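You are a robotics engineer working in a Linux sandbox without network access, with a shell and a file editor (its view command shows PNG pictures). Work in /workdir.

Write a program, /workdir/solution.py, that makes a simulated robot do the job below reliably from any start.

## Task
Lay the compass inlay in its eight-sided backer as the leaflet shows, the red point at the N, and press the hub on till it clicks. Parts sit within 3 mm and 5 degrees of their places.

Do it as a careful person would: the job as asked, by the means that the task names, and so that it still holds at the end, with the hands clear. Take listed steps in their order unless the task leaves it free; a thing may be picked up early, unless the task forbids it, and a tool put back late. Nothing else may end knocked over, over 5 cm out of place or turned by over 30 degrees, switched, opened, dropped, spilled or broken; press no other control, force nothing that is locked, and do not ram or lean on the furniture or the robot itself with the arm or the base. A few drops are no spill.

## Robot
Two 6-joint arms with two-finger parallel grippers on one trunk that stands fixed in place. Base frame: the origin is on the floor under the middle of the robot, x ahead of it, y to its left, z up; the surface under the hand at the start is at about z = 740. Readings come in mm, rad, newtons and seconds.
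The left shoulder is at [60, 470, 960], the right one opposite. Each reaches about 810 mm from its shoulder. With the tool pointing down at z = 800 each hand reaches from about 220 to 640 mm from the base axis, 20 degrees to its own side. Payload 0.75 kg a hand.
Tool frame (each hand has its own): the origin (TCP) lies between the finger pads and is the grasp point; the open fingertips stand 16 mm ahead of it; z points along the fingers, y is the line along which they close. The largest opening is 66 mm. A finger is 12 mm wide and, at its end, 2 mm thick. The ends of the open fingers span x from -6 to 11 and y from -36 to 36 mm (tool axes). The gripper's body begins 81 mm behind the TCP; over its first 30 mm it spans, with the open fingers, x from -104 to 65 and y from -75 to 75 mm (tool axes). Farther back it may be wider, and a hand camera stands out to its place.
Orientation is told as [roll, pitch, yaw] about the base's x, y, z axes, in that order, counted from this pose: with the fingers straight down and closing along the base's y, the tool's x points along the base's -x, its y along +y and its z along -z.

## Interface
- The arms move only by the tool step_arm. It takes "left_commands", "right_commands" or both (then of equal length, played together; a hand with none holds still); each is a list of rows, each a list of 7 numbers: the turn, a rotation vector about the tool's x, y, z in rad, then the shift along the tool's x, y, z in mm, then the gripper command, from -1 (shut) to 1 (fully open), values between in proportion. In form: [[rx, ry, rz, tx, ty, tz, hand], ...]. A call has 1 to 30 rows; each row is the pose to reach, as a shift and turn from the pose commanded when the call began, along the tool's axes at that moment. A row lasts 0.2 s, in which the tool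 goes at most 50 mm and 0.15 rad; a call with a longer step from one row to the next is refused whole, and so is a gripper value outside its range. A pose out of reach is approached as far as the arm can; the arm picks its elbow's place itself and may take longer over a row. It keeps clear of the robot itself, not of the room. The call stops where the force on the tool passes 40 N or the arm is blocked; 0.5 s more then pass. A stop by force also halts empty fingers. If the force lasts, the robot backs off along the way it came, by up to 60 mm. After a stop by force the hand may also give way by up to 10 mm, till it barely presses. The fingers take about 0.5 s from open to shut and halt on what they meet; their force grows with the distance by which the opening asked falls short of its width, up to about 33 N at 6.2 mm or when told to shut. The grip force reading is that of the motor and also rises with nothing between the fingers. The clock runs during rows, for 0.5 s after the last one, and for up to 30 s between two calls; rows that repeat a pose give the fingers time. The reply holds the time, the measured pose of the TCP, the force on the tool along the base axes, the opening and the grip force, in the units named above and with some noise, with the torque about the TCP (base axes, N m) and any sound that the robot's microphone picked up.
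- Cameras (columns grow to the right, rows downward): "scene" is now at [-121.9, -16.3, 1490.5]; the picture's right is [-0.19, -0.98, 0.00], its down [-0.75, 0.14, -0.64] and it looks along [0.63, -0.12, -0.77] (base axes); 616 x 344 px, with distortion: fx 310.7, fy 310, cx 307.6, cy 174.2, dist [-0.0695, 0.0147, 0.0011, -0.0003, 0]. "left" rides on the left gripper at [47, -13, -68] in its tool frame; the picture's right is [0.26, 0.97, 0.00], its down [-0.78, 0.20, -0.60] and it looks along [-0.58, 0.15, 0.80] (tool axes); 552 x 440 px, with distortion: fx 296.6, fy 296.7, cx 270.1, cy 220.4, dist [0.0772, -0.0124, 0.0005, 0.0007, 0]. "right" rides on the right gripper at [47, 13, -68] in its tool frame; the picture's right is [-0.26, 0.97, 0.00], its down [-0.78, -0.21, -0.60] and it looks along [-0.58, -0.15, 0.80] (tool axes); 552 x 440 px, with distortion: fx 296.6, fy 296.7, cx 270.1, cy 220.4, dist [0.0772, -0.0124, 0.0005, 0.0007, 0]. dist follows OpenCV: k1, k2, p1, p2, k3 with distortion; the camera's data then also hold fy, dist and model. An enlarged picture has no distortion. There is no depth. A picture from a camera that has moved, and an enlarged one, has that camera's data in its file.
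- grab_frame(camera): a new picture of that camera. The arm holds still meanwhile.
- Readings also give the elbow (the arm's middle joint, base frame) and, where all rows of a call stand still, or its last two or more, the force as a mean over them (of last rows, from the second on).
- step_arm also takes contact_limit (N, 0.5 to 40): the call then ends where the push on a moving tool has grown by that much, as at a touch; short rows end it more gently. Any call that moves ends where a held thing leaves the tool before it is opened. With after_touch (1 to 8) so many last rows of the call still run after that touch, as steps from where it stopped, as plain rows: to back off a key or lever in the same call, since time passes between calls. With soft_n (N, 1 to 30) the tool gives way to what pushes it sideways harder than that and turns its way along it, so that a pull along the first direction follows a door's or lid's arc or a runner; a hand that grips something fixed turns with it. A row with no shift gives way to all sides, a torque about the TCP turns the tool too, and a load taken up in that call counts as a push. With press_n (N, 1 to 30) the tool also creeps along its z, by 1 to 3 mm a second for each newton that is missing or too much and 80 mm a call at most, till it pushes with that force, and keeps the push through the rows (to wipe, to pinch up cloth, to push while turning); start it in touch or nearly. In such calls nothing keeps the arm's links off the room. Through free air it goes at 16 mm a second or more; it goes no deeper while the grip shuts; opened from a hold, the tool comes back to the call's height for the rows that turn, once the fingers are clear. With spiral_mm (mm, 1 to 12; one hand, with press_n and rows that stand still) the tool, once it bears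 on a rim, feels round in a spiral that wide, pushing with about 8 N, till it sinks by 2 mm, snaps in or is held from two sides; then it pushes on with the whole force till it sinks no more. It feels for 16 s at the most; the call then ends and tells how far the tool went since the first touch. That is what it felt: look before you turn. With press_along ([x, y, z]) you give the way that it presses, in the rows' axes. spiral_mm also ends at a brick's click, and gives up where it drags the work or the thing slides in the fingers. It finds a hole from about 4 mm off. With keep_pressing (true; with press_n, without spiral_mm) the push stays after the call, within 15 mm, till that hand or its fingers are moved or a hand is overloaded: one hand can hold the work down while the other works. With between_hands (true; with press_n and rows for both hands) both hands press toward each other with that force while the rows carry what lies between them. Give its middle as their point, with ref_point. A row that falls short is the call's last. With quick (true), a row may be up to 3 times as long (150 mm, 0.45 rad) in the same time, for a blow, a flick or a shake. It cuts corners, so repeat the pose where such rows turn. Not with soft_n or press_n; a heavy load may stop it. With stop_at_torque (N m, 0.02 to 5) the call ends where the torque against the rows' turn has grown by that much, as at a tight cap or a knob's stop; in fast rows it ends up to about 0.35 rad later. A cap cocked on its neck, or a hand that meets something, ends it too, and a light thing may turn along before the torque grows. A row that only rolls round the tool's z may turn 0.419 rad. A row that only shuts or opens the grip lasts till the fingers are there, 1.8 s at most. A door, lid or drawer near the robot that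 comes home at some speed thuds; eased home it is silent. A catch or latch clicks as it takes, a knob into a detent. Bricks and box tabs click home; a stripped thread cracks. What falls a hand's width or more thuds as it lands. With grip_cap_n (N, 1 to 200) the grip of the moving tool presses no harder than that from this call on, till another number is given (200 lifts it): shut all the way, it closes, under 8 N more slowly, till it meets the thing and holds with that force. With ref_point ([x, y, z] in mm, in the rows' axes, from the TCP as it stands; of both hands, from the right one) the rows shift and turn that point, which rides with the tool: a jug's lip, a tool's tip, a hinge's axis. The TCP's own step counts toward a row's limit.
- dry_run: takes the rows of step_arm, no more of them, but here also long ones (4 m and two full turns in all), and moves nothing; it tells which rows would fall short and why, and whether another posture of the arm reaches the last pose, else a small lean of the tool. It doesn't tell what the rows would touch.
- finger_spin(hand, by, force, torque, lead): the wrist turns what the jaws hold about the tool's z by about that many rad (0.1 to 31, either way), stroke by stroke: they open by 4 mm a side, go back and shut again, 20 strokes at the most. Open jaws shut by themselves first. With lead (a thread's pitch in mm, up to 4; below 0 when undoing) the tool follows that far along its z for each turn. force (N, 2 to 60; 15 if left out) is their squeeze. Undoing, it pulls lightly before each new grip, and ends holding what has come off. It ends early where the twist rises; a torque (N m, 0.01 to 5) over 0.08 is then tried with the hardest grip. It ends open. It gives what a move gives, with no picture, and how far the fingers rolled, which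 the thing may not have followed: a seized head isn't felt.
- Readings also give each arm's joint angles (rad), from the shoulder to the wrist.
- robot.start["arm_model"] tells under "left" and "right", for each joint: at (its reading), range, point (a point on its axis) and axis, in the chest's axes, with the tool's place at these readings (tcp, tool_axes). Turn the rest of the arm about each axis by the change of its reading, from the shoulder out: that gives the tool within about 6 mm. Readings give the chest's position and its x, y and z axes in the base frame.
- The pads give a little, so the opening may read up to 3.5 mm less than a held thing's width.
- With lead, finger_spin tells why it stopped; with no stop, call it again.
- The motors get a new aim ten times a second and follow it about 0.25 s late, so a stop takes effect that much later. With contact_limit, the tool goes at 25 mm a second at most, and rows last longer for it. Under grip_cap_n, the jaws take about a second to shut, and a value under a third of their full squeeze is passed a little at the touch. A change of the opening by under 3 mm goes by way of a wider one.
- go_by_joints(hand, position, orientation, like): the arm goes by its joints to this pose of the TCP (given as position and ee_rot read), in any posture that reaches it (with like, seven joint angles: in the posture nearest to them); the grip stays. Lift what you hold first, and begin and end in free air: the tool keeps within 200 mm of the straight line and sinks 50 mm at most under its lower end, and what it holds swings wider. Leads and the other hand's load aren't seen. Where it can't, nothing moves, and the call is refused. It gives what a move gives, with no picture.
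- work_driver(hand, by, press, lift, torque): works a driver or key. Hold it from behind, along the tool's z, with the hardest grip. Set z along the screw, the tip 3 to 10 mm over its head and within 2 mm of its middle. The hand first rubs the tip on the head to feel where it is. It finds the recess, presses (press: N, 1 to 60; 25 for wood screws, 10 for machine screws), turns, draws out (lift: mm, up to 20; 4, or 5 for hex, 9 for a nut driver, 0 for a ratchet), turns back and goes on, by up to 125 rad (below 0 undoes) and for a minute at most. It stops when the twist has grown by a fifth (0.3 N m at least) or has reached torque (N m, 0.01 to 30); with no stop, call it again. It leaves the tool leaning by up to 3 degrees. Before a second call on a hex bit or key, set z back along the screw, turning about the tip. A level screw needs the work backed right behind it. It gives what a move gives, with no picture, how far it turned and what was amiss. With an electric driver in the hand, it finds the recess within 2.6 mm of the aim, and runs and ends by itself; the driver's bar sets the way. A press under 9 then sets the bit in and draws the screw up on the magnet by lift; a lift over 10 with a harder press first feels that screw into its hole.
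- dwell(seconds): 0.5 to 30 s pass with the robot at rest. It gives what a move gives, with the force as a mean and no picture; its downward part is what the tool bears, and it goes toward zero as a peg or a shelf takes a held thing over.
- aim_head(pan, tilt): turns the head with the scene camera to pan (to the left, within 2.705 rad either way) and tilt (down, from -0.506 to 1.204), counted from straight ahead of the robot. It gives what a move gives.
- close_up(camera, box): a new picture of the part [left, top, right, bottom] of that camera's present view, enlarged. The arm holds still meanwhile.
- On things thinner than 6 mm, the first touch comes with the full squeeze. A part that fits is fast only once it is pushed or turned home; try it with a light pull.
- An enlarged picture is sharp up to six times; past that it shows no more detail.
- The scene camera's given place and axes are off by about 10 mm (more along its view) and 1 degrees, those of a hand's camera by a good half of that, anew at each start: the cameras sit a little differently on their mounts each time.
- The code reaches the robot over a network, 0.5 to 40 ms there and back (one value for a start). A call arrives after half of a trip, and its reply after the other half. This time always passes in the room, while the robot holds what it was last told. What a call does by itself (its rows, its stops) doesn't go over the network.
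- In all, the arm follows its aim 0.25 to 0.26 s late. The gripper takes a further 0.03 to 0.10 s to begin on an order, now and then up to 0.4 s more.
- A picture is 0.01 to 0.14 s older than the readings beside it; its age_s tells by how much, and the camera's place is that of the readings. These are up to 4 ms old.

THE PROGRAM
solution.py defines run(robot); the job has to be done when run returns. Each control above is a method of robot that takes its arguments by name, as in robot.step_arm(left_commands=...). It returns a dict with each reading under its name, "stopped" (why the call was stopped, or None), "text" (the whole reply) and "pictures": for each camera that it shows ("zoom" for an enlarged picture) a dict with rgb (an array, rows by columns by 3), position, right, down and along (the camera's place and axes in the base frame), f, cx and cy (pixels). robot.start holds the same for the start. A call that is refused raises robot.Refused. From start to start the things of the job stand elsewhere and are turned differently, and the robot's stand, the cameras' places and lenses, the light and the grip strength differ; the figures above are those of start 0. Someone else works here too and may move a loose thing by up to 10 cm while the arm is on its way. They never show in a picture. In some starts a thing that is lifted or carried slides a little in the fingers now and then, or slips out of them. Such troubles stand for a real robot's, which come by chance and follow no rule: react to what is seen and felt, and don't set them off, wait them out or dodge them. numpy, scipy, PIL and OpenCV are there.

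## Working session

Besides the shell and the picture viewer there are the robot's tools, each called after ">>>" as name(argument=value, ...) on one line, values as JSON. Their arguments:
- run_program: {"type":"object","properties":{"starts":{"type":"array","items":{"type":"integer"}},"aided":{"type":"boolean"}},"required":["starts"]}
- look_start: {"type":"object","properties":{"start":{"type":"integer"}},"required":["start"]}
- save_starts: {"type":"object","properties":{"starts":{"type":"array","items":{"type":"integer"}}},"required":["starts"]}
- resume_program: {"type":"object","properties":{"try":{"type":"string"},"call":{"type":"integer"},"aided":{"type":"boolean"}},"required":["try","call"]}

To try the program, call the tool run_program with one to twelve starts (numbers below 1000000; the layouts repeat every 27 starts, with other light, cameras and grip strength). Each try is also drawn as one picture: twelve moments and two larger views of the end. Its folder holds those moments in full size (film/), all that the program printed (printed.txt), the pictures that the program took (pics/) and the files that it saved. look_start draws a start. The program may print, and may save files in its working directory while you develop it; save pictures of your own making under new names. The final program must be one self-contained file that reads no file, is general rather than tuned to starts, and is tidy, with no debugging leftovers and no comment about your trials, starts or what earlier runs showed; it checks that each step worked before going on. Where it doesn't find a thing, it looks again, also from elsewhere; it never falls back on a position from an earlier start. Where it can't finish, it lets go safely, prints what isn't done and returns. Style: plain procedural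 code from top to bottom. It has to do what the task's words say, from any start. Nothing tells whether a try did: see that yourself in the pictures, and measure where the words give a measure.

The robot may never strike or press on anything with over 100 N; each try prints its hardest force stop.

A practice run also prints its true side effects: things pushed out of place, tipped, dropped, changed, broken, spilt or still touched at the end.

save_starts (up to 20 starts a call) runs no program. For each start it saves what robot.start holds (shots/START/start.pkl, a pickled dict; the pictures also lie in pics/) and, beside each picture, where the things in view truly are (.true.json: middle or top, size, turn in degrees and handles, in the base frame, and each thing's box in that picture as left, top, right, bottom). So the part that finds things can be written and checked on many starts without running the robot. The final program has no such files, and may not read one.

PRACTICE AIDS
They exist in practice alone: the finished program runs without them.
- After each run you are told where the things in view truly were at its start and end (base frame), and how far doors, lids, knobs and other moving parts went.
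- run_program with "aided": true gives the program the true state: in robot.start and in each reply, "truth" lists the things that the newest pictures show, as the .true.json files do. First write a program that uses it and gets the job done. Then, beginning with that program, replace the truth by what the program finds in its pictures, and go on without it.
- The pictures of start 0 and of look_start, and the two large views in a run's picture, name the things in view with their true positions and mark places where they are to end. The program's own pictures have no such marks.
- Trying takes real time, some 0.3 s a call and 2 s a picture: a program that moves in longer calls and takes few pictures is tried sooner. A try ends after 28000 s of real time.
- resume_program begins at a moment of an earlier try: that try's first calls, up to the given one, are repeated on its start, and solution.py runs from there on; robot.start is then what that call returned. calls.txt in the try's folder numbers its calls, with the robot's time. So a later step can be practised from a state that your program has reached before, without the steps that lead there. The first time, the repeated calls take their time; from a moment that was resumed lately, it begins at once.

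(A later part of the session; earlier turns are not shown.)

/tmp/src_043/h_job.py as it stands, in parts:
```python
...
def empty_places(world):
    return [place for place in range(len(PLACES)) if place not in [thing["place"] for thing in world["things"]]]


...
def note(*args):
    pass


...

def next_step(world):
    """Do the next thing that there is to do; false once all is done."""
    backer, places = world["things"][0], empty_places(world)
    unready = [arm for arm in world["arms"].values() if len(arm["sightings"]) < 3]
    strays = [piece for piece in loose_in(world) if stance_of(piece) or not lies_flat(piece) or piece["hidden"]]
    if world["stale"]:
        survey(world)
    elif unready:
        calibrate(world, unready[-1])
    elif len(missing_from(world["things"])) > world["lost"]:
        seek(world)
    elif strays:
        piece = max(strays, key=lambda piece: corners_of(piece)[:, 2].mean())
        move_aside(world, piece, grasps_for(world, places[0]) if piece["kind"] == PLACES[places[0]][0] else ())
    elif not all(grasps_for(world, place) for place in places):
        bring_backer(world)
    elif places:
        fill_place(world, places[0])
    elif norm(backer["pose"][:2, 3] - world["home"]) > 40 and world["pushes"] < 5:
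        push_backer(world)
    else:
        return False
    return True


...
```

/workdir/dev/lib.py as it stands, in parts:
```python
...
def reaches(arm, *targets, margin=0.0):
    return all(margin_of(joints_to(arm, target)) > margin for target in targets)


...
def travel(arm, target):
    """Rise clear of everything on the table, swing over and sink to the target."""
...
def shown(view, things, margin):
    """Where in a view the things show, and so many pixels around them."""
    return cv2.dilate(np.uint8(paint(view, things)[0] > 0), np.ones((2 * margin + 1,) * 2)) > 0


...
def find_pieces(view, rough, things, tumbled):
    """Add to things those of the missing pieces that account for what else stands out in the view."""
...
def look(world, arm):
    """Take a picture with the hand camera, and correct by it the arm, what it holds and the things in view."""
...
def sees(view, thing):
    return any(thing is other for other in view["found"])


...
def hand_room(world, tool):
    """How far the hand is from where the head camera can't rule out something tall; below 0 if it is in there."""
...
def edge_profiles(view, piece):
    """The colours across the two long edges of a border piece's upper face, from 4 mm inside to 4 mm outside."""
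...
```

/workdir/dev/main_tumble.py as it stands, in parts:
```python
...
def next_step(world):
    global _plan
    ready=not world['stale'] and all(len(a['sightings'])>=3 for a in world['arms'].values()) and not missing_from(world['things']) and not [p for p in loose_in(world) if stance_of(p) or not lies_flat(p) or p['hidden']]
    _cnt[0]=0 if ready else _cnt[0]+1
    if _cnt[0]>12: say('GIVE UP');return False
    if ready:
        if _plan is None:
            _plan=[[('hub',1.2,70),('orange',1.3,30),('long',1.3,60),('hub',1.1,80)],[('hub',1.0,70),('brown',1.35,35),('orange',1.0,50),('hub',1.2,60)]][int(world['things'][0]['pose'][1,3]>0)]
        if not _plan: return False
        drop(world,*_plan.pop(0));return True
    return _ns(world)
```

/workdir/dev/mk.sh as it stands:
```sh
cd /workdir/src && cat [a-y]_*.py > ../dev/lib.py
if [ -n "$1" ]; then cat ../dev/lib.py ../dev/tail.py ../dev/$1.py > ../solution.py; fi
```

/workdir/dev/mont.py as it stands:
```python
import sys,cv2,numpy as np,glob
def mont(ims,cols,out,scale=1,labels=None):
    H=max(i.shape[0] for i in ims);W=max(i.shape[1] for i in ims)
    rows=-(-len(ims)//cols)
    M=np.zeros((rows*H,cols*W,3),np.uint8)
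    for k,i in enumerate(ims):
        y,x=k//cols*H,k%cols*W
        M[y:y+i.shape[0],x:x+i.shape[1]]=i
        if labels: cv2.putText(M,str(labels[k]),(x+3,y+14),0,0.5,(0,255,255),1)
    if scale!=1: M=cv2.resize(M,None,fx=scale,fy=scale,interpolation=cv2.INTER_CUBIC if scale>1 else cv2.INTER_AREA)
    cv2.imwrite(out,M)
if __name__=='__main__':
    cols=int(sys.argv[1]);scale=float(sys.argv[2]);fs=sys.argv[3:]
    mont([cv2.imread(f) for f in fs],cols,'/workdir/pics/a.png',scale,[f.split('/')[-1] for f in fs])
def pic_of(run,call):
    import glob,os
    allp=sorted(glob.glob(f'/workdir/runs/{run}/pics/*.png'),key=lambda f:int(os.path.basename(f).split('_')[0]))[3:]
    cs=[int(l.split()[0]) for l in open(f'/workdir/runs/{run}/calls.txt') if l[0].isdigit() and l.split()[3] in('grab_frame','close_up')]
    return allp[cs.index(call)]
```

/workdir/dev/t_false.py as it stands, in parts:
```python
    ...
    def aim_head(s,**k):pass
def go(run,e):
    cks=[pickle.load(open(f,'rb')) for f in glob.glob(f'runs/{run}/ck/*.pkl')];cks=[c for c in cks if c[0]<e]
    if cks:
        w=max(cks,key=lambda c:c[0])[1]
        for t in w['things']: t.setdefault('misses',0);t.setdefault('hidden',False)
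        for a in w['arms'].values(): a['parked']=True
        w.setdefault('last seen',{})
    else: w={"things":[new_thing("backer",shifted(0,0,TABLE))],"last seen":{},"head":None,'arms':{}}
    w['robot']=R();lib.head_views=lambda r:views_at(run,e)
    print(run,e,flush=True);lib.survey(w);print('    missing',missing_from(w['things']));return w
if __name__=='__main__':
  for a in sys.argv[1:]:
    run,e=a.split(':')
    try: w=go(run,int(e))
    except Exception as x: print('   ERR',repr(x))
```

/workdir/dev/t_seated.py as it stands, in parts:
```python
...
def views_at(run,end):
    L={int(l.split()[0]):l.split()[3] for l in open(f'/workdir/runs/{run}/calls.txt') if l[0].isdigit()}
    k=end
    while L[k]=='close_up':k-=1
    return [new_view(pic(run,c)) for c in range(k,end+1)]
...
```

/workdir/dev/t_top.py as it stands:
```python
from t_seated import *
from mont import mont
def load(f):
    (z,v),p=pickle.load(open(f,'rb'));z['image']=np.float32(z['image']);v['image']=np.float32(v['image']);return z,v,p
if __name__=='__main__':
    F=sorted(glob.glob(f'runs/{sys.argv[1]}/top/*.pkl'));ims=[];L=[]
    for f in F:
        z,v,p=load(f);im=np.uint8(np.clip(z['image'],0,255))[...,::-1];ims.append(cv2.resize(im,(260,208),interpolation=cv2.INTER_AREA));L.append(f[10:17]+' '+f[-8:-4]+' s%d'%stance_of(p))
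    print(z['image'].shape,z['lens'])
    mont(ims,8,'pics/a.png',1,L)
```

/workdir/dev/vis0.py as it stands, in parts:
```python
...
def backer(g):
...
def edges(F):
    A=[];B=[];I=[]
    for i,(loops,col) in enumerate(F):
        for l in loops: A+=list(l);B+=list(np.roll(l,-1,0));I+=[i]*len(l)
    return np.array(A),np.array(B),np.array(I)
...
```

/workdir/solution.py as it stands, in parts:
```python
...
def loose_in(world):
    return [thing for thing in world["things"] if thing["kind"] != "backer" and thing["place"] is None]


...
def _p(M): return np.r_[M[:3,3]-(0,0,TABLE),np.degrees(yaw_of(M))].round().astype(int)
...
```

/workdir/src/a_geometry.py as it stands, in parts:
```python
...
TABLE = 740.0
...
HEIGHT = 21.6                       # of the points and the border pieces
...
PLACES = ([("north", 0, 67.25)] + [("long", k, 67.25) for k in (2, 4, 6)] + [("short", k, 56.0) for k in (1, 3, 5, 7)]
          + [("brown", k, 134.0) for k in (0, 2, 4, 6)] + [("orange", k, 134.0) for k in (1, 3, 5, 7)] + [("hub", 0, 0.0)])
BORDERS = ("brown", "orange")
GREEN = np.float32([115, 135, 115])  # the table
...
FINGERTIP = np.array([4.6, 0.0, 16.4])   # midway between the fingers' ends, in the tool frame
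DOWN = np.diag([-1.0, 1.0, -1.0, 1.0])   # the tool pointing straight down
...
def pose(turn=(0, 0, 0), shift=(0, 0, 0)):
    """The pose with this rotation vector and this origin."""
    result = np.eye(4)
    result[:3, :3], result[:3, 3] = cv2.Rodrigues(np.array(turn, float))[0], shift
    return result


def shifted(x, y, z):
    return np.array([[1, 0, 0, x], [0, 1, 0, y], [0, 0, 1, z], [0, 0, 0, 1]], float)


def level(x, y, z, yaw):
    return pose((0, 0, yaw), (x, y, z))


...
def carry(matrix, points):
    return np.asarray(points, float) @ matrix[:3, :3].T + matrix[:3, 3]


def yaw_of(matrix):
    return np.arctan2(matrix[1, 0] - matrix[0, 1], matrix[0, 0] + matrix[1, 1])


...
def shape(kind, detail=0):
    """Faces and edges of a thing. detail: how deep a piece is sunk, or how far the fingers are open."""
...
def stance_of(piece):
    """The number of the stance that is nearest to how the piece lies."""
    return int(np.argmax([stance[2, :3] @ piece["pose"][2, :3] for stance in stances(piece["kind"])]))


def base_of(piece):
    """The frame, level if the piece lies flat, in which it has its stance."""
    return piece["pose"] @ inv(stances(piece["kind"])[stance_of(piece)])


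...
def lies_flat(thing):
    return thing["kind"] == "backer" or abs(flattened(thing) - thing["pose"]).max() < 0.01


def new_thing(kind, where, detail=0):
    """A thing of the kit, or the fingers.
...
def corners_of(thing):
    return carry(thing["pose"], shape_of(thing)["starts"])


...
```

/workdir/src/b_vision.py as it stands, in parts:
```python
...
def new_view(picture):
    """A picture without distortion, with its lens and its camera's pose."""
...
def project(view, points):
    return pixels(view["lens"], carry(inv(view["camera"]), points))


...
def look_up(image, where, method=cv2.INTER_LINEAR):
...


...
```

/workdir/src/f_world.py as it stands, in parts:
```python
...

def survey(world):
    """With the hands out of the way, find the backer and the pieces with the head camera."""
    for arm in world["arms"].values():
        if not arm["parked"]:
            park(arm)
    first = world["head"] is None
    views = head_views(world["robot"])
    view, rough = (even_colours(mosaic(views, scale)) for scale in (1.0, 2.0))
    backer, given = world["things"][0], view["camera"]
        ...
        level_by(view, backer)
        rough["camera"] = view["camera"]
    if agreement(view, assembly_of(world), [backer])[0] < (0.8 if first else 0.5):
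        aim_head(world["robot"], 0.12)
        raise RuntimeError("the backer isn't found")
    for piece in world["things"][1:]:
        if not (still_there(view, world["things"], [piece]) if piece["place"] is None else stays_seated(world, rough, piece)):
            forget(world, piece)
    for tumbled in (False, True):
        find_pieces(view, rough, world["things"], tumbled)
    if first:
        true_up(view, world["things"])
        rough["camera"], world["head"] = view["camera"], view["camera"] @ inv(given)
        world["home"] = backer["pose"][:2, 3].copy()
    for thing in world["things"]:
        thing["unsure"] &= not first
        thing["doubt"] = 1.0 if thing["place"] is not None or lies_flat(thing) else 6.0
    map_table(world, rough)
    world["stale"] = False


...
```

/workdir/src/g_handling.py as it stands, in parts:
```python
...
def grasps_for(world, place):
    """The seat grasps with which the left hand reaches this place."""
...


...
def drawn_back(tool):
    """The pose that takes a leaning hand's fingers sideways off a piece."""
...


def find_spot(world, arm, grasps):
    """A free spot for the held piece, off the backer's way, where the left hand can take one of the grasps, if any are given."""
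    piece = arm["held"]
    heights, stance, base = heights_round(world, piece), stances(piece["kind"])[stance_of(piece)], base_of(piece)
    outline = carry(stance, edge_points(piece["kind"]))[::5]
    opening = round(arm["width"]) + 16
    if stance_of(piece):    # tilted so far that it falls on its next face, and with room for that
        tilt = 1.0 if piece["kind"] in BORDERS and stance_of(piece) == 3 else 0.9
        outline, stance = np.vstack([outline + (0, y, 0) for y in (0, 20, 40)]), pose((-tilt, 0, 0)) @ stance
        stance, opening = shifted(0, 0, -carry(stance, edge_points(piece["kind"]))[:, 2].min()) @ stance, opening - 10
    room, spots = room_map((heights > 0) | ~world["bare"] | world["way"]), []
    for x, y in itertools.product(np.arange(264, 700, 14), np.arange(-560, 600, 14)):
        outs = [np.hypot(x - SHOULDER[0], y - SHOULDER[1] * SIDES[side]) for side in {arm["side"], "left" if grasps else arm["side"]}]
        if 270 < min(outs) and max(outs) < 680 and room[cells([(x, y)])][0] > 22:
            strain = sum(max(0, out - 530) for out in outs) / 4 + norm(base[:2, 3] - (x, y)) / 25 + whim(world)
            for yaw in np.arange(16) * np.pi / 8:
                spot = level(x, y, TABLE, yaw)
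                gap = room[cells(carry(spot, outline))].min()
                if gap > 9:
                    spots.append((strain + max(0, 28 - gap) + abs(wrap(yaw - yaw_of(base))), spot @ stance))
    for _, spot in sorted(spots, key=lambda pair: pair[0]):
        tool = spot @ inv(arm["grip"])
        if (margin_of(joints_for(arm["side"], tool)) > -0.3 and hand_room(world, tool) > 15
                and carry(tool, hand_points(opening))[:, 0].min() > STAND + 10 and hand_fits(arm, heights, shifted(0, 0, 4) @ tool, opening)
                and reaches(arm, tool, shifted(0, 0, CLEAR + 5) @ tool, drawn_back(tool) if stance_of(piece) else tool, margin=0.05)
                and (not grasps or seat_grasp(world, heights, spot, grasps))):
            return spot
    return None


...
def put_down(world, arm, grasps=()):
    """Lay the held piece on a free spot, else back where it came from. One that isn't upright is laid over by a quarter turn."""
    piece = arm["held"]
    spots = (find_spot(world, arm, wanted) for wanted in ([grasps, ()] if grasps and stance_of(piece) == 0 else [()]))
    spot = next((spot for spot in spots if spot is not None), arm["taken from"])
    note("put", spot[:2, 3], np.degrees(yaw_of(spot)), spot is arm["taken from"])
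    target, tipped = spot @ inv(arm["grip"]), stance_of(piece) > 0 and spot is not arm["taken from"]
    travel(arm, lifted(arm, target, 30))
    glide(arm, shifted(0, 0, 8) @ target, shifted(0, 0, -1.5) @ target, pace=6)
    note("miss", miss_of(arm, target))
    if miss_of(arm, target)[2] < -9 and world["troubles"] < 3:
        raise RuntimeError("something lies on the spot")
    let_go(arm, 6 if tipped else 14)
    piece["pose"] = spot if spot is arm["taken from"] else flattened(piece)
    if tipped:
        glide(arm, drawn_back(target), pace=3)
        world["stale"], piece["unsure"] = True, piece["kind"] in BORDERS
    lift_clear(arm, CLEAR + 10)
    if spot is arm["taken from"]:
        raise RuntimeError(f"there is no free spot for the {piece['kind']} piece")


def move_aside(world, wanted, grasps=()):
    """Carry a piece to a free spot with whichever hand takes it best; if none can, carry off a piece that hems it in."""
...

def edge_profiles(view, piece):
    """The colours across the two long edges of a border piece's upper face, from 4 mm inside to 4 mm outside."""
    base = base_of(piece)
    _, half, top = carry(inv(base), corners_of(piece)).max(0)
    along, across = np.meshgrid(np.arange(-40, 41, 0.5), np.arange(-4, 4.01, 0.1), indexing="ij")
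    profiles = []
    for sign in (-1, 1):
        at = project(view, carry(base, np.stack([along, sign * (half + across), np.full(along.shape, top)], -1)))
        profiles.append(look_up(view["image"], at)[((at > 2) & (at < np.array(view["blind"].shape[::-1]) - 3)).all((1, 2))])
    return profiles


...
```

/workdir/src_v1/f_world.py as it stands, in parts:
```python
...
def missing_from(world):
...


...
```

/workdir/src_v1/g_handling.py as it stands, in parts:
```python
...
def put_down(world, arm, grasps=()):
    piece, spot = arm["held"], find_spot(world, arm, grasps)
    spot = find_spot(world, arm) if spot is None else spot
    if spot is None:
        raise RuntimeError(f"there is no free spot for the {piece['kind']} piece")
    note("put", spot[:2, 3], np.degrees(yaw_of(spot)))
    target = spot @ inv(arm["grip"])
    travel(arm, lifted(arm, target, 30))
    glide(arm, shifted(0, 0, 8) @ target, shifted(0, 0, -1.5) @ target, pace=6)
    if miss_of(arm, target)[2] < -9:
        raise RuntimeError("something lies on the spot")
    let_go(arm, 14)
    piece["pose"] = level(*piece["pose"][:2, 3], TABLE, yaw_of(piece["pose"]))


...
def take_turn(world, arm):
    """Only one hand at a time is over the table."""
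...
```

View /workdir/pics/a.png

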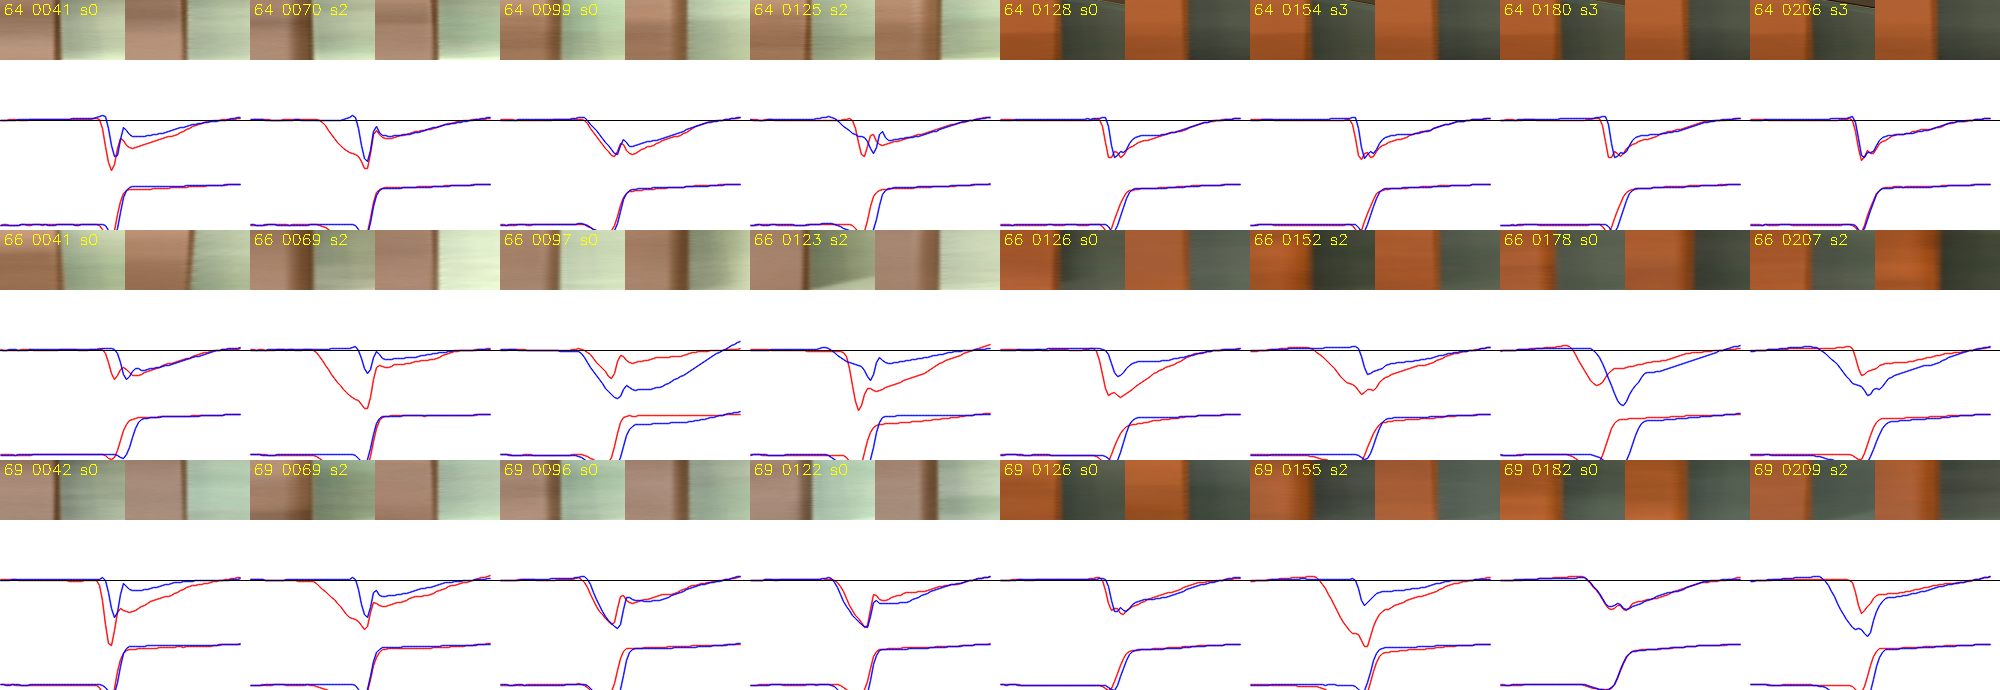

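```bash
cd /workdir && cat > dev/t_top3.py <<'P'
from t_top import *
F=sorted(glob.glob(f'runs/{sys.argv[1]}/top/*.pkl'))
for f in F:
    z,v,p=load(f);out=[]
    for k,P in enumerate(edge_profiles(z,p)):
        R=[]
        for ch in np.array_split(P,6):
            m=ch.mean(0);b=m[:,2];e=30+np.argmax(np.gradient(b)[30:55])
            C=m[e-28:e-18].mean(0);d=1-m/C;s=1-m.sum(1)/C.sum()
            R.append((100*d[e-9:e-5,2].mean(),100*s[e-9:e-5].mean(),100*np.abs(d[e-9:e-5]).max(1).mean(),100*d[:e,2].max(),np.maximum(d[e-20:e,2],0).sum()/d[:e,2].max()))
        out.append(np.median(R,0))
    print(f[14:16],f[-8:-4],p['kind'][:3],stance_of(p),len(P),*[np.round(o,1) for o in out])
P
python3 dev/t_top3.py '044*'
```

```text
64 0041 bro 0 123 [-0.  -0.3  1.2 63.4  3.5] [-2.3 -2.   2.3 48.5  2.9]
64 0070 bro 2 122 [48.8 36.  48.8 60.3 10.7] [-2.1 -1.6  2.1 50.9  2.9]
64 0099 bro 0 121 [22.1 15.3 22.1 38.6  7.2] [22.8 15.1 22.8 37.8  7.2]
64 0125 bro 2 122 [-0.7 -0.8  1.3 45.2  2.8] [24.8 16.4 24.8 38.3  8.2]
64 0128 ora 0 119 [-0.8 -0.4  1.5 42.9  2.7] [-0.3 -0.2  1.6 41.8  2.6]
64 0154 ora 3 120 [-0.1 -0.3  1.2 41.3  2.9] [-1.5 -0.5  1.5 41.2  2.6]
64 0180 ora 3 119 [-0.9 -0.9  1.3 44.2  2.8] [-1.3 -0.4  2.1 42.4  2.7]
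64 0206 ora 3 120 [-0.2 -0.3  1.2 42.7  2.3] [-1.  -0.6  1.6 39.4  2.6]
66 0041 bro 0 117 [-1.1 -0.6  1.2 30.3  2.9] [-1.7 -1.3  1.8 30.3  2.8]
66 0069 bro 2 117 [54.  39.7 54.  61.  12.3] [-1.2 -1.4  2.3 35.1  3.1]
66 0097 bro 0 118 [15.5 11.4 15.5 36.1  5.9] [45.9 33.3 45.9 57.3  9.6]
66 0123 bro 2 117 [ 2.4  1.6  2.5 58.9  3.9] [34.6 24.3 34.6 42.9 10. ]
66 0126 ora 0 117 [ 0.8 -0.4  2.7 46.3  3.2] [ 2.1  0.5  2.4 33.6  3.9]
66 0152 ora 2 118 [37.  13.5 37.  43.1 11.3] [-0.7 -0.8  1.3 31.9  2.9]
66 0178 ora 0 118 [33.6 10.9 33.6 49.9  7.4] [29.2 11.9 29.2 56.2  7.1]
66 0207 ora 2 118 [-0.8 -0.8  1.4 32.9  2.9] [38.8 14.3 38.8 44.5 11.5]
69 0042 bro 0 108 [ 0.2  0.1  0.9 61.5  3.2] [-0.1 -0.3  0.6 42.7  3. ]
69 0069 bro 2 110 [37.2 26.1 37.2 47.7 10.4] [-0.8 -0.8  1.2 45.   3. ]
69 0096 bro 0 109 [30.5 23.2 30.5 47.2  7.6] [38.3 28.3 38.3 55.7  7.9]
69 0122 bro 0 106 [25.4 20.1 25.4 45.3  7. ] [43.2 32.4 43.2 58.   8.5]
69 0126 ora 0 111 [ 0.6 -0.7  2.6 33.1  3.1] [ 1.2 -0.   2.4 36.8  3. ]
69 0155 ora 2 109 [54.  24.1 54.  63.5 11. ] [ 0.6  0.1  1.1 34.1  3.2]
69 0182 ora 0 112 [17.7  5.9 17.7 36.   6.4] [15.2  5.5 15.2 32.6  6.1]
69 0209 ora 2 107 [ 1.2  0.4  1.5 39.4  3.3] [53.  21.2 53.  57.5 11.3]
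```

```bash
cd /workdir && grep -E "pick|look" runs/044_start64/log.txt | sed -n '/\[128\]/,/\[154\]/p' | cut -c1-170; grep -E "pick" runs/044_start69/log.txt | cut -c1-120
```

```text
[128] pick r orange [ 405 -421   22  -42] lean [-0. -6.] at [ 0.   0.  13.8] open 54.0
[130]   look r found 6  off [-0.1  0.2  0. ] [-0.4 -0.2  0.9]
[134]   look r found 4  off [-0.   0.1  0. ] [ 0.1 -0.1  0.3] held True w 31.9 chg [-0.3 -0.   0.1  0.2 -1.  -1.4]
[153]   look r found 5  off [ 0.  -0.2 -0.1] [-0.2  0.  -0.5]
[154] pick r orange [ 405 -421   22  -42] lean [-0. -6.] at [ 0.   0.  13.8] open 54.0
[42] pick r brown [ 420 -415   22    0] lean [-0.  0.] at [ 0.  0. 12.] open 54.0
[69] pick r brown [ 380 -391   16  -45] lean [-0. -0.] at [-0.1  0.  10.8] open 44.0
[96] pick r brown [ 363 -375   22   45] lean [-0. -0.] at [ 0.  0. 12.] open 54.0
[126] pick r orange [ 579 -264   22  -85] lean [-0. -0.] at [ 0.  0. 12.] open 54.0
[155] pick r orange [ 439 -387   16   45] lean [ 0. -0.] at [-0.1  0.  10.8] open 44.0
[182] pick r orange [ 501 -408   22   90] lean [-0.  0.] at [ 0.  0. 12.] open 54.0
```

View /workdir/runs/044_start64/dbg/0151_s.jpg

```text
The path /workdir/runs/044_start64/dbg/0151_s.jpg does not exist. Please provide a valid path.
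```

```bash
cd /workdir && python3 - <<'P'
import sys;sys.path.insert(0,'dev');from sub import *
s=open('src/g_handling.py').read()
s=s[:s.index('def edge_profiles')]+'''def bevel_of(view, piece, sign):
    """By what share the upper face of a border piece darkens in the last mm before its left or its right edge."""
    base, size = base_of(piece), np.array(view["blind"].shape[::-1])
    _, half, top = carry(inv(base), corners_of(piece)).max(0)
    along, across = np.meshgrid(np.arange(-40, 40, 0.5), np.arange(-4, 2, 0.1), indexing="ij")
    at = project(view, carry(base, np.stack([along, sign * (half + across), np.full(along.shape, top)], -1)))
    blue, shades = look_up(view["image"][..., 2], at)[((at > 2) & (at < size - 3)).all((1, 2))], []
    if len(blue) < 30:
        raise RuntimeError(f"the {piece['kind']} piece's edge doesn't show")
    for profile in (part.mean(0) for part in np.array_split(blue, 6)):
        edge = 30 + np.gradient(profile)[30:55].argmax()
        shades.append(1 - profile[edge - 9:edge - 5].mean() / profile[edge - 28:edge - 18].mean())
    return np.median(shades)


def find_underside(world, piece):
    """Tell from close above which way up a border piece lies: its underside has bevelled edges. False if no hand gets there."""
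    top = corners_of(piece)[:, 2].max() - base_of(piece)[2, 3]
    for pitch, turn, arm in itertools.product((0, 0.2, -0.2, 0.4, -0.4), (0, np.pi), world["arms"].values()):
        over = level(0, 0, top + 36, turn) @ pose((0, pitch, 0)) @ DOWN @ shifted(0, -arm["mount"][1, 3], -FINGERTIP[2])
        if reaches(arm, base_of(piece) @ over, margin=0.05) and hand_room(world, base_of(piece) @ over) > 8:
            break
    else:
        return False
    take_turn(world, arm)
    arm["opening"] = 66.0
    for _ in range(3):
        travel(arm, base_of(piece) @ over)
        view = look(world, arm)
        if not sees(view, piece):
            raise RuntimeError(f"the {piece['kind']} piece isn't where it was")
        if abs((inv(base_of(piece)) @ view["camera"])[1, 3]) < 5:
            break
    middle = np.clip(project(view, carry(base_of(piece), (0, 0, top))), 90, np.array(view["blind"].shape[::-1]) - 90)
    box = [int(value) for value in (*middle - (85, 68), *middle + (85, 68))]
    zoom = new_view(world["robot"].close_up(camera=arm["side"], box=box)["pictures"]["zoom"])
    zoom["camera"] = view["camera"] @ inv(view["given"]) @ zoom["given"]
    left, right = bevel_of(zoom, piece, 1), bevel_of(zoom, piece, -1)
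    note("top", zoom, view, piece, left, right)
    if {0: left + right > 0.16, 3: left + right < 0.16}.get(stance_of(piece), right > left):
        piece["pose"] = piece["pose"] @ pose((np.pi, 0, 0), (0, 0, HEIGHT))
    piece["unsure"] = False
    return True


'''
open('src/g_handling.py','w').write(s)
sub('g_handling.py',
('''def find_spot(world, arm, grasps):''','''def find_spot(world, arm, grasps, tilt):'''),
('''    if stance_of(piece):    # tilted so far that it falls on its next face, and with room for that
        tilt = 1.0 if piece["kind"] in BORDERS and stance_of(piece) == 3 else 0.9
''','''    if tilt:    # with room for it to fall on its next face
'''),
('''drawn_back(tool) if stance_of(piece) else tool''','''drawn_back(tool) if tilt else tool'''),
('''    spots = (find_spot(world, arm, wanted) for wanted in ([grasps, ()] if grasps and stance_of(piece) == 0 else [()]))
    spot = next((spot for spot in spots if spot is not None), arm["taken from"])
''','''    wishes = [(grasps, 0)] if grasps else []
    if stance_of(piece):
        wishes = [((), 1.0)] * (piece["kind"] in BORDERS and stance_of(piece) == 3) + [((), 0.9), ((), 0.7)]
    for wanted, tilt in wishes + [((), 0)]:
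        spot = find_spot(world, arm, wanted, tilt)
        if spot is not None:
            break
    else:
        spot = arm["taken from"]
'''),
('''    target, tipped = spot @ inv(arm["grip"]), stance_of(piece) > 0 and spot is not arm["taken from"]
''','''    target = spot @ inv(arm["grip"])
'''),
('''6 if tipped else 14''','''6 if tilt else 14'''),
('''    if tipped:
''','''    if tilt:
'''),
('''note("put", spot[:2, 3], np.degrees(yaw_of(spot)),''','''note("put", spot[:2, 3], np.degrees(yaw_of(spot)), tilt,'''))
sub('h_job.py',
('''def next_step(world):''','''def set_right(world, piece):
    """Take the next step to get a stray piece to lie upright on the open table."""
    if not (piece["unsure"] and lies_flat(piece) and find_underside(world, piece)):
        place = empty_places(world)[0]
        move_aside(world, piece, grasps_for(world, place) if piece["kind"] == PLACES[place][0] else ())


def next_step(world):'''),
('''or not lies_flat(piece) or piece["hidden"]]''','''or not lies_flat(piece) or piece["hidden"] or piece["unsure"]]'''),
('''        piece = max(strays, key=lambda piece: corners_of(piece)[:, 2].mean())
        move_aside(world, piece, grasps_for(world, places[0]) if piece["kind"] == PLACES[places[0]][0] else ())
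''','''        set_right(world, max(strays, key=lambda piece: corners_of(piece)[:, 2].mean()))
'''))
P
sh dev/mk.sh; cat > dev/t_top4.py <<'P'
from t_top import *
for f in sorted(glob.glob(f'runs/{sys.argv[1]}/top/*.pkl')):
    z,v,p=load(f);print(f[14:16],f[-8:-4],p['kind'][:3],stance_of(p),'%.2f %.2f'%(bevel_of(z,p,1),bevel_of(z,p,-1)),end=' | ')
P
python3 dev/t_top4.py '044*'
```

```text
64 0041 bro 0 -0.02 -0.00 | 64 0070 bro 2 -0.02 0.49 | 64 0099 bro 0 0.23 0.22 | 64 0125 bro 2 0.25 -0.01 | 64 0128 ora 0 -0.00 -0.01 | 64 0154 ora 3 -0.01 -0.00 | 64 0180 ora 3 -0.01 -0.01 | 64 0206 ora 3 -0.01 -0.00 | 66 0041 bro 0 -0.02 -0.01 | 66 0069 bro 2 -0.01 0.54 | 66 0097 bro 0 0.46 0.16 | 66 0123 bro 2 0.35 0.02 | 66 0126 ora 0 0.02 0.01 | 66 0152 ora 2 -0.01 0.37 | 66 0178 ora 0 0.29 0.34 | 66 0207 ora 2 0.39 -0.01 | 69 0042 bro 0 -0.00 0.00 | 69 0069 bro 2 -0.01 0.38 | 69 0096 bro 0 0.38 0.31 | 69 0122 bro 0 0.43 0.25 | 69 0126 ora 0 0.01 0.01 | 69 0155 ora 2 0.01 0.54 | 69 0182 ora 0 0.15 0.18 | 69 0209 ora 2 0.53 0.01 | 
```

```bash
cd /workdir && python3 - <<'P'
s=open('dev/main_tumble.py').read()
a=s.index("            _plan=[[");b=s.index("        if not _plan")
s=s[:a]+"            _plan=[('orange',1.3,45),('brown',1.2,60),('orange',1.0,70),('brown',1.35,50),('orange',1.2,60),('brown',1.0,80)]\n"+s[b:]
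s=s.replace("        if not _plan: return False","        if not _plan:\n            print([(p['kind'][0],*map(int,_p(p['pose']@level(0,0,0,-np.pi/2))[[0,1,3]])) for p in loose_in(world) if p['kind'] in BORDERS]);return False")
s=s.replace("""p['hidden']]""","""p['hidden'] or p['unsure']]""").replace("_cnt[0]>12","_cnt[0]>20")
s+=open('dev/main0.py').read()
open('dev/main_tumble2.py','w').write(s)
P
cat dev/main_tumble.py | tail -3 | cut -c1-80; sh dev/mk.sh main_tumble2; tail -12 solution.py | cut -c1-120
```

```text
        if not _plan: return False
        drop(world,*_plan.pop(0));return True
    return _ns(world)
    global _plan
    ready=not world['stale'] and all(len(a['sightings'])>=3 for a in world['arms'].values()) and not missing_from(world[
    _cnt[0]=0 if ready else _cnt[0]+1
    if _cnt[0]>20: say('GIVE UP');return False
    if ready:
        if _plan is None:
            _plan=[('orange',1.3,45),('brown',1.2,60),('orange',1.0,70),('brown',1.35,50),('orange',1.2,60),('brown',1.0
        if not _plan:
            print([(p['kind'][0],*map(int,_p(p['pose']@level(0,0,0,-np.pi/2))[[0,1,3]])) for p in loose_in(world) if p['
        drop(world,*_plan.pop(0));return True
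    return _ns(world)
```

>>> run_program(starts=[71,72,73,81])

```text
start 71: the program ran to its end; ended at 662 s after 354 calls; force stops 0; side effects: none; picture: runs/045_start71/film.png
truly, at the start (base frame, mm): north point middle [653.0, 196.0, 751.0], turned -92.0 degrees; long point middle [707.0, 277.0, 751.0], turned -98.0 degrees; long point middle [686.0, 335.0, 751.0], turned -94.0 degrees; long point middle [505.0, 473.0, 751.0], turned -124.0 degrees; short point middle [485.0, 227.0, 751.0], turned 115.0 degrees; short point middle [573.0, 251.0, 751.0], turned 90.0 degrees; short point middle [415.0, 245.0, 751.0], turned 2.0 degrees; short point middle [410.0, 375.0, 751.0], turned 70.0 degrees; brown border piece middle [314.0, -13.0, 751.0], turned -92.0 degrees; orange border piece middle [553.0, -201.0, 751.0], turned -179.0 degrees; brown border piece middle [528.0, -344.0, 751.0], turned -5.0 degrees; orange border piece middle [577.0, -422.0, 751.0], turned 168.0 degrees; brown border piece middle [345.0, -163.0, 751.0], turned 100.0 degrees; orange border piece middle [485.0, -273.0, 751.0], turned 169.0 degrees; brown border piece middle [705.0, -334.0, 751.0], turned 105.0 degrees; orange border piece middle [398.0, -456.0, 751.0], turned -110.0 degrees
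truly, at the end (base frame, mm): north point middle [653.0, 196.0, 751.0], turned -92.0 degrees; long point middle [707.0, 277.0, 751.0], turned -98.0 degrees; long point middle [686.0, 335.0, 751.0], turned -94.0 degrees; long point middle [505.0, 473.0, 751.0], turned -124.0 degrees; short point middle [485.0, 227.0, 751.0], turned 115.0 degrees; short point middle [573.0, 251.0, 751.0], turned 90.0 degrees; short point middle [415.0, 245.0, 751.0], turned 2.0 degrees; short point middle [410.0, 375.0, 751.0], turned 70.0 degrees; brown border piece middle [314.0, -13.0, 751.0], turned -92.0 degrees; orange border piece middle [553.0, -201.0, 751.0], turned -179.0 degrees; brown border piece middle [317.0, -381.0, 751.0], turned 81.0 degrees; orange border piece middle [577.0, -422.0, 751.0], turned 168.0 degrees; brown border piece middle [346.0, -153.0, 751.0], turned 101.0 degrees; orange border piece middle [435.0, -298.0, 751.0], turned -163.0 degrees; brown border piece middle [705.0, -334.0, 751.0], turned 105.0 degrees; orange border piece middle [397.0, -456.0, 751.0], turned -112.0 degrees
Trouble: the fingers missed the brown piece
[('o', 558, -211, 180), ('b', 352, -160, 100), ('o', 580, -432, 167), ('b', 321, -20, -93), ('b', 709, -345, 105), ('o', 400, -464, -112), ('o', 440, -307, -164), ('b', 321, -388, 81)]
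The inlay is laid and the hub has clicked on; the backer stands 1 mm from where it stood.

start 72: the program ran to its end; ended at 755 s after 370 calls; force stops 0; side effects: none; picture: runs/045_start72/film.png
truly, at the start (base frame, mm): north point middle [671.0, 213.0, 751.0], turned -111.0 degrees; long point middle [616.0, 277.0, 751.0], turned -90.0 degrees; long point middle [641.0, 364.0, 751.0], turned 123.0 degrees; long point middle [599.0, 487.0, 751.0], turned -162.0 degrees; short point middle [481.0, 209.0, 751.0], turned -73.0 degrees; short point middle [351.0, 223.0, 751.0], turned -133.0 degrees; short point middle [358.0, 315.0, 751.0], turned 87.0 degrees; short point middle [485.0, 426.0, 751.0], turned -128.0 degrees; brown border piece middle [491.0, -205.0, 751.0], turned -6.0 degrees; orange border piece middle [710.0, -296.0, 751.0], turned 179.0 degrees; brown border piece middle [346.0, -121.0, 751.0], turned 101.0 degrees; orange border piece middle [788.0, -423.0, 751.0], turned -167.0 degrees; brown border piece middle [473.0, -319.0, 751.0], turned 8.0 degrees; orange border piece middle [659.0, -205.0, 751.0], turned -7.0 degrees; brown border piece middle [640.0, -382.0, 751.0], turned -3.0 degrees; orange border piece middle [502.0, -416.0, 751.0], turned 137.0 degrees
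truly, at the end (base frame, mm): north point middle [671.0, 213.0, 751.0], turned -111.0 degrees; long point middle [616.0, 277.0, 751.0], turned -90.0 degrees; long point middle [641.0, 364.0, 751.0], turned 123.0 degrees; long point middle [599.0, 487.0, 751.0], turned -162.0 degrees; short point middle [481.0, 209.0, 751.0], turned -73.0 degrees; short point middle [351.0, 223.0, 751.0], turned -133.0 degrees; short point middle [358.0, 315.0, 751.0], turned 87.0 degrees; short point middle [485.0, 426.0, 751.0], turned -128.0 degrees; brown border piece middle [491.0, -205.0, 751.0], turned -6.0 degrees; orange border piece middle [710.0, -296.0, 751.0], turned 179.0 degrees; brown border piece middle [346.0, -121.0, 751.0], turned 101.0 degrees; orange border piece middle [788.0, -423.0, 751.0], turned -167.0 degrees; brown border piece middle [372.0, -313.0, 751.0], turned -24.0 degrees; orange border piece middle [659.0, -205.0, 751.0], turned -7.0 degrees; brown border piece middle [640.0, -382.0, 751.0], turned -3.0 degrees; orange border piece middle [475.0, -403.0, 751.0], turned -158.0 degrees
[('b', 501, -194, -5), ('b', 652, -369, -2), ('o', 668, -191, -6), ('b', 354, -113, 102), ('o', 721, -281, -180), ('o', 802, -408, -167), ('o', 488, -392, -156), ('b', 383, -304, -23)]
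The inlay is laid and the hub has clicked on; the backer stands 0 mm from where it stood.

start 73: the program ran to its end; ended at 861 s after 309 calls; force stops 0; side effects: none; picture: runs/045_start73/film.png
truly, at the start (base frame, mm): north point middle [640.0, 213.0, 751.0], turned -100.0 degrees; long point middle [652.0, 285.0, 751.0], turned -82.0 degrees; long point middle [588.0, 361.0, 751.0], turned -99.0 degrees; long point middle [648.0, 462.0, 751.0], turned -13.0 degrees; short point middle [519.0, 207.0, 751.0], turned -73.0 degrees; short point middle [449.0, 311.0, 751.0], turned -57.0 degrees; short point middle [338.0, 347.0, 751.0], turned -25.0 degrees; short point middle [485.0, 430.0, 751.0], turned -180.0 degrees; brown border piece middle [331.0, -240.0, 751.0], turned -103.0 degrees; orange border piece middle [652.0, -264.0, 751.0], turned 2.0 degrees; brown border piece middle [483.0, -341.0, 751.0], turned 6.0 degrees; orange border piece middle [661.0, -461.0, 751.0], turned -5.0 degrees; brown border piece middle [450.0, -244.0, 751.0], turned -128.0 degrees; orange border piece middle [623.0, -201.0, 751.0], turned 0.0 degrees; brown border piece middle [725.0, -376.0, 751.0], turned 157.0 degrees; orange border piece middle [439.0, -430.0, 751.0], turned -5.0 degrees
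truly, at the end (base frame, mm): north point middle [461.0, 193.0, 763.0], turned -92.0 degrees; long point middle [391.0, 128.0, 763.0], turned 178.0 degrees; long point middle [395.0, 263.0, 763.0], turned -1.0 degrees; long point middle [326.0, 197.0, 763.0], turned 88.0 degrees; short point middle [355.0, 236.0, 763.0], turned 43.0 degrees; short point middle [353.0, 157.0, 763.0], turned 133.0 degrees; short point middle [434.0, 234.0, 763.0], turned -47.0 degrees; short point middle [431.0, 155.0, 763.0], turned -136.0 degrees; brown border piece middle [331.0, -240.0, 751.0], turned -103.0 degrees; orange border piece middle [652.0, -264.0, 751.0], turned 2.0 degrees; brown border piece middle [483.0, -341.0, 751.0], turned 6.0 degrees; orange border piece middle [661.0, -461.0, 751.0], turned -5.0 degrees; brown border piece middle [450.0, -244.0, 751.0], turned -128.0 degrees; orange border piece middle [623.0, -201.0, 751.0], turned 0.0 degrees; brown border piece middle [725.0, -376.0, 751.0], turned 157.0 degrees; orange border piece middle [425.0, -524.0, 756.0], turned -2.0 degrees
The inlay is laid and the hub has clicked on; the backer stands 259 mm from where it stood.

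start 81: the program ran to its end; ended at 730 s after 351 calls; force stops 0; side effects: none; picture: runs/045_start81/film.png
truly, at the start (base frame, mm): north point middle [675.0, 211.0, 751.0], turned -83.0 degrees; long point middle [564.0, 269.0, 751.0], turned -93.0 degrees; long point middle [745.0, 279.0, 751.0], turned -95.0 degrees; long point middle [560.0, 447.0, 751.0], turned -107.0 degrees; short point middle [456.0, 223.0, 751.0], turned -113.0 degrees; short point middle [507.0, 319.0, 751.0], turned 92.0 degrees; short point middle [349.0, 299.0, 751.0], turned -4.0 degrees; short point middle [456.0, 415.0, 751.0], turned -94.0 degrees; brown border piece middle [455.0, -208.0, 751.0], turned 167.0 degrees; orange border piece middle [715.0, -280.0, 751.0], turned -2.0 degrees; brown border piece middle [493.0, -368.0, 751.0], turned -1.0 degrees; orange border piece middle [639.0, -431.0, 751.0], turned 31.0 degrees; brown border piece middle [405.0, -283.0, 751.0], turned 11.0 degrees; orange border piece middle [654.0, -201.0, 751.0], turned -8.0 degrees; brown border piece middle [657.0, -341.0, 751.0], turned 3.0 degrees; orange border piece middle [336.0, -387.0, 751.0], turned -161.0 degrees
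truly, at the end (base frame, mm): north point middle [675.0, 211.0, 751.0], turned -83.0 degrees; long point middle [564.0, 269.0, 751.0], turned -93.0 degrees; long point middle [745.0, 279.0, 751.0], turned -95.0 degrees; long point middle [560.0, 447.0, 751.0], turned -107.0 degrees; short point middle [456.0, 223.0, 751.0], turned -113.0 degrees; short point middle [507.0, 319.0, 751.0], turned 92.0 degrees; short point middle [349.0, 299.0, 751.0], turned -4.0 degrees; short point middle [456.0, 415.0, 751.0], turned -94.0 degrees; brown border piece middle [455.0, -208.0, 751.0], turned 167.0 degrees; orange border piece middle [715.0, -280.0, 751.0], turned -2.0 degrees; brown border piece middle [493.0, -368.0, 751.0], turned -1.0 degrees; orange border piece middle [639.0, -431.0, 751.0], turned 31.0 degrees; brown border piece middle [326.0, -343.0, 751.0], turned 0.0 degrees; orange border piece middle [654.0, -201.0, 751.0], turned -8.0 degrees; brown border piece middle [657.0, -341.0, 751.0], turned 3.0 degrees; orange border piece middle [352.0, -428.0, 751.0], turned -158.0 degrees
[('b', 461, -199, 168), ('o', 660, -191, -7), ('b', 499, -359, -1), ('b', 663, -331, 3), ('o', 722, -269, -1), ('o', 646, -421, 31), ('o', 360, -420, -157), ('b', 332, -335, 0)]
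The inlay is laid and the hub has clicked on; the backer stands 0 mm from where it stood.
```

```bash
cd /workdir && grep -c "  top" runs/045*/log.txt; grep -h "  top" runs/045*/log.txt | awk '{print $4,$(NF-1),$NF}' | tr '\n' '|'; echo; grep -E "DROP|survey|seek|TROUBLE" runs/045_start73/log.txt | head -8 | cut -c1-150; ls runs/045_start73/dbg | grep _s | head -3; cp runs/045_start73/dbg/$(ls runs/045_start73/dbg | grep _s | sed -n 2p) pics/a.jpg; python3 - <<'P'
import sys;sys.path.insert(0,'/workdir/dev')
from t_false import *
lib.stands_alone=lambda *a:True
e=sorted(int(os.path.basename(f)[:4]) for f in glob.glob('runs/045_start73/dbg/*_s.jpg'))[1]
go('045_start73',e)
P
```

```text
runs/045_start71/log.txt:12
runs/045_start72/log.txt:12
runs/045_start73/log.txt:0
runs/045_start81/log.txt:11
0 -0.01 0.01|0 -0.02 -0.01|0 0.21 0.33|2 0.25 -0.0|0 -0.0 0.01|0 0.3 0.27|0 0.23 0.16|0 0.22 0.21|2 0.24 -0.0|0 0.03 0.03|0 -0.01 -0.02|0 0.02 0.01|2 0.24 -0.0|0 -0.01 -0.0|2 -0.03 0.34|0 -0.01 0.01|2 0.31 0.01|0 -0.01 -0.01|1 0.01 0.23|0 -0.01 0.01|0 0.01 -0.03|0 0.38 0.32|2 0.33 -0.0|0 -0.02 -0.01|0 -0.02 -0.02|0 -0.01 -0.01|2 0.25 -0.01|0 -0.0 -0.01|2 -0.02 0.28|0 -0.02 -0.02|2 -0.02 0.23|0 -0.02 -0.02|0 -0.02 -0.01|0 -0.0 -0.02|0 -0.02 -0.02|
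[12] survey 18 backer [551 -13   0   0] missing [] strays [] 29s
[46] DROP orange [ 435 -429   98  175]
[60] survey 17 backer [551 -13   0   0] missing ['orange'] strays [] 152s
[84] seek ['orange']
[108] survey 17 backer [551 -13   0   0] missing ['orange'] strays [] 318s
[161] survey 17 backer [551 -13   0   0] missing ['orange'] strays [] 453s
[182] survey 17 backer [381 181   0  -1] missing ['orange'] strays [] 515s
0012_s.jpg
0060_s.jpg
0108_s.jpg
045_start73 60
    orange 0 [524. 544. 748.] share 0.74 ring 0.50 in 7.2 before 9.5 ratio 0.75
    missing []
```

View /workdir/pics/a.jpg

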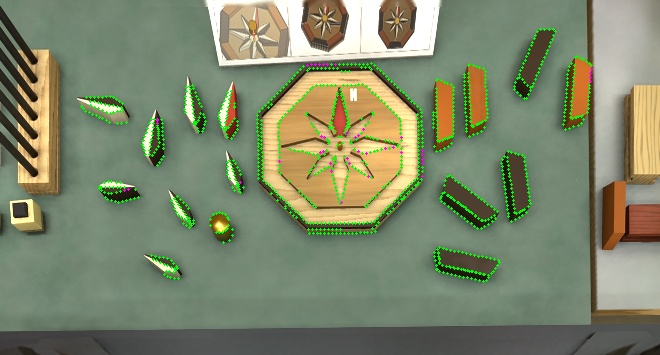

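```bash
cd /workdir && python3 - <<'P'
import sys;sys.path.insert(0,'dev');from sub import *
sub('f_world.py',
('''def survey(world):''','''def cleared(view, empty):
    """A view in which all that shows the same without the kit is painted over like the table."""
    same = cv2.blur(norm(view["image"] - empty, axis=2), (3, 3)) < 20
    return dict(view, image=np.where(same[..., None], GREEN, view["image"]))


def survey(world):'''),
('''    for tumbled in (False, True):
        find_pieces(view, rough, world["things"], tumbled)
    if first:
''','''    find_pieces(view, rough, world["things"], False)
    find_pieces(*((view, rough) if first else map(cleared, (view, rough), world["empty"])), world["things"], True)
    if first:
'''),
('''        world["home"] = backer["pose"][:2, 3].copy()
''','''        world["home"] = backer["pose"][:2, 3].copy()
        world["empty"] = [np.where(shown(each, world["things"], 2)[..., None], GREEN, each["image"]) for each in (view, rough)]
'''))
s=open('dev/t_false.py').read()
a=s.index("def go(");b=s.index("if __name__")
s=s[:a]+'''def go(run,e):
    e0=sorted(int(os.path.basename(f)[:4]) for f in glob.glob(f'runs/{run}/dbg/*_s.jpg'))[0]
    w={"things":[new_thing("backer",shifted(0,0,TABLE))],"last seen":{},"head":None,'arms':{},'robot':R()}
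    lib.head_views=lambda r:views_at(run,e0);lib.survey(w)
    cks=[pickle.load(open(f,'rb')) for f in glob.glob(f'runs/{run}/ck/*.pkl')];cks=[c for c in cks if c[0]<e]
    if cks:
        w['things']=max(cks,key=lambda c:c[0])[1]['things']
        for t in w['things']: t.setdefault('misses',0);t.setdefault('hidden',False);t.setdefault('unsure',False)
    lib.head_views=lambda r:views_at(run,e)
    print(run,e,flush=True);lib.survey(w);print('    missing',missing_from(w['things']));return w
_cl=lib.cleared
def cl(v,e):
    r=_cl(v,e)
    if v['image'].shape[0]<400: cl.n+=1;cv2.imwrite('/tmp/cl_%d_%d.png'%(os.getpid(),cl.n),np.uint8(np.clip(r['image'],0,255))[...,::-1])
    return r
cl.n=0;lib.cleared=cl
'''+s[b:]
open('dev/t_false.py','w').write(s)
P
sh dev/mk.sh; rm -f /tmp/cl_*; (python3 dev/t_false.py 032_start15:198 034_start0:61 034_start0:105 034_start8:127 035_start1:61 035_start8:127 036_start3:114 043_start66:537 > /tmp/f1.txt 2>&1 &) ; python3 dev/t_false.py 045_start73:60 045_start73:182 036_start8:59 040_start42:238 040_start42:604 040_start46:209 041_start54:157 041_start59:301 041_start59:316 > /tmp/f2.txt 2>&1; sleep 15; cat /tmp/f1.txt /tmp/f2.txt; python3 - <<'P'
import sys;sys.path.insert(0,'/workdir/dev')
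from mont import *
F=sorted(glob.glob('/tmp/cl_*'));mont([cv2.imread(f) for f in F[::2]],3,'/workdir/pics/a.png',0.8)
P
```

```text
032_start15 198
    long 0 [522. 280. 760.] share 0.97 ring 1.00 in 1.4 before 15.5 ratio 0.09
    missing []
034_start0 61
    short 2 [348. 321. 749.] share 0.99 ring 1.00 in 1.0 before 7.4 ratio 0.13
    missing []
034_start0 105
    orange 1 [ 330. -351.  756.] share 1.00 ring 1.00 in 0.8 before 20.9 ratio 0.04
    missing []
034_start8 127
    long 1 [498.  92. 768.] share 0.92 ring 1.00 in 1.6 before 11.4 ratio 0.14
    missing []
035_start1 61
    long 1 [627. 339. 752.] share 0.76 ring 0.99 in 2.1 before 11.5 ratio 0.19
    missing []
035_start8 127
    long 0 [492.  93. 756.] share 0.98 ring 1.00 in 1.4 before 12.1 ratio 0.11
    missing []
036_start3 114
    long 1 [703. 404. 752.] share 0.98 ring 1.00 in 1.1 before 9.6 ratio 0.11
    missing []
043_start66 537
    missing ['orange']
045_start73 60
    missing ['orange']
045_start73 182
    missing ['orange']
036_start8 59
    hub 2 [285. 226. 759.] share 0.82 ring 1.00 in 6.5 before 23.7 ratio 0.27
    missing []
040_start42 238
    long 0 [452. 243. 767.] share 0.95 ring 1.00 in 0.8 before 15.9 ratio 0.05
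    missing []
040_start42 604
    orange 0 [301. 110. 761.] share 0.98 ring 1.00 in 0.8 before 8.2 ratio 0.10
    missing []
040_start46 209
    long 1 [602. 341. 752.] share 0.98 ring 1.00 in 0.8 before 8.6 ratio 0.09
    missing []
041_start54 157
    north 0 [442. 181. 759.] share 0.95 ring 1.00 in 1.1 before 10.2 ratio 0.11
    missing []
041_start59 301
    missing ['long']
041_start59 316
    missing ['long', 'short']
```

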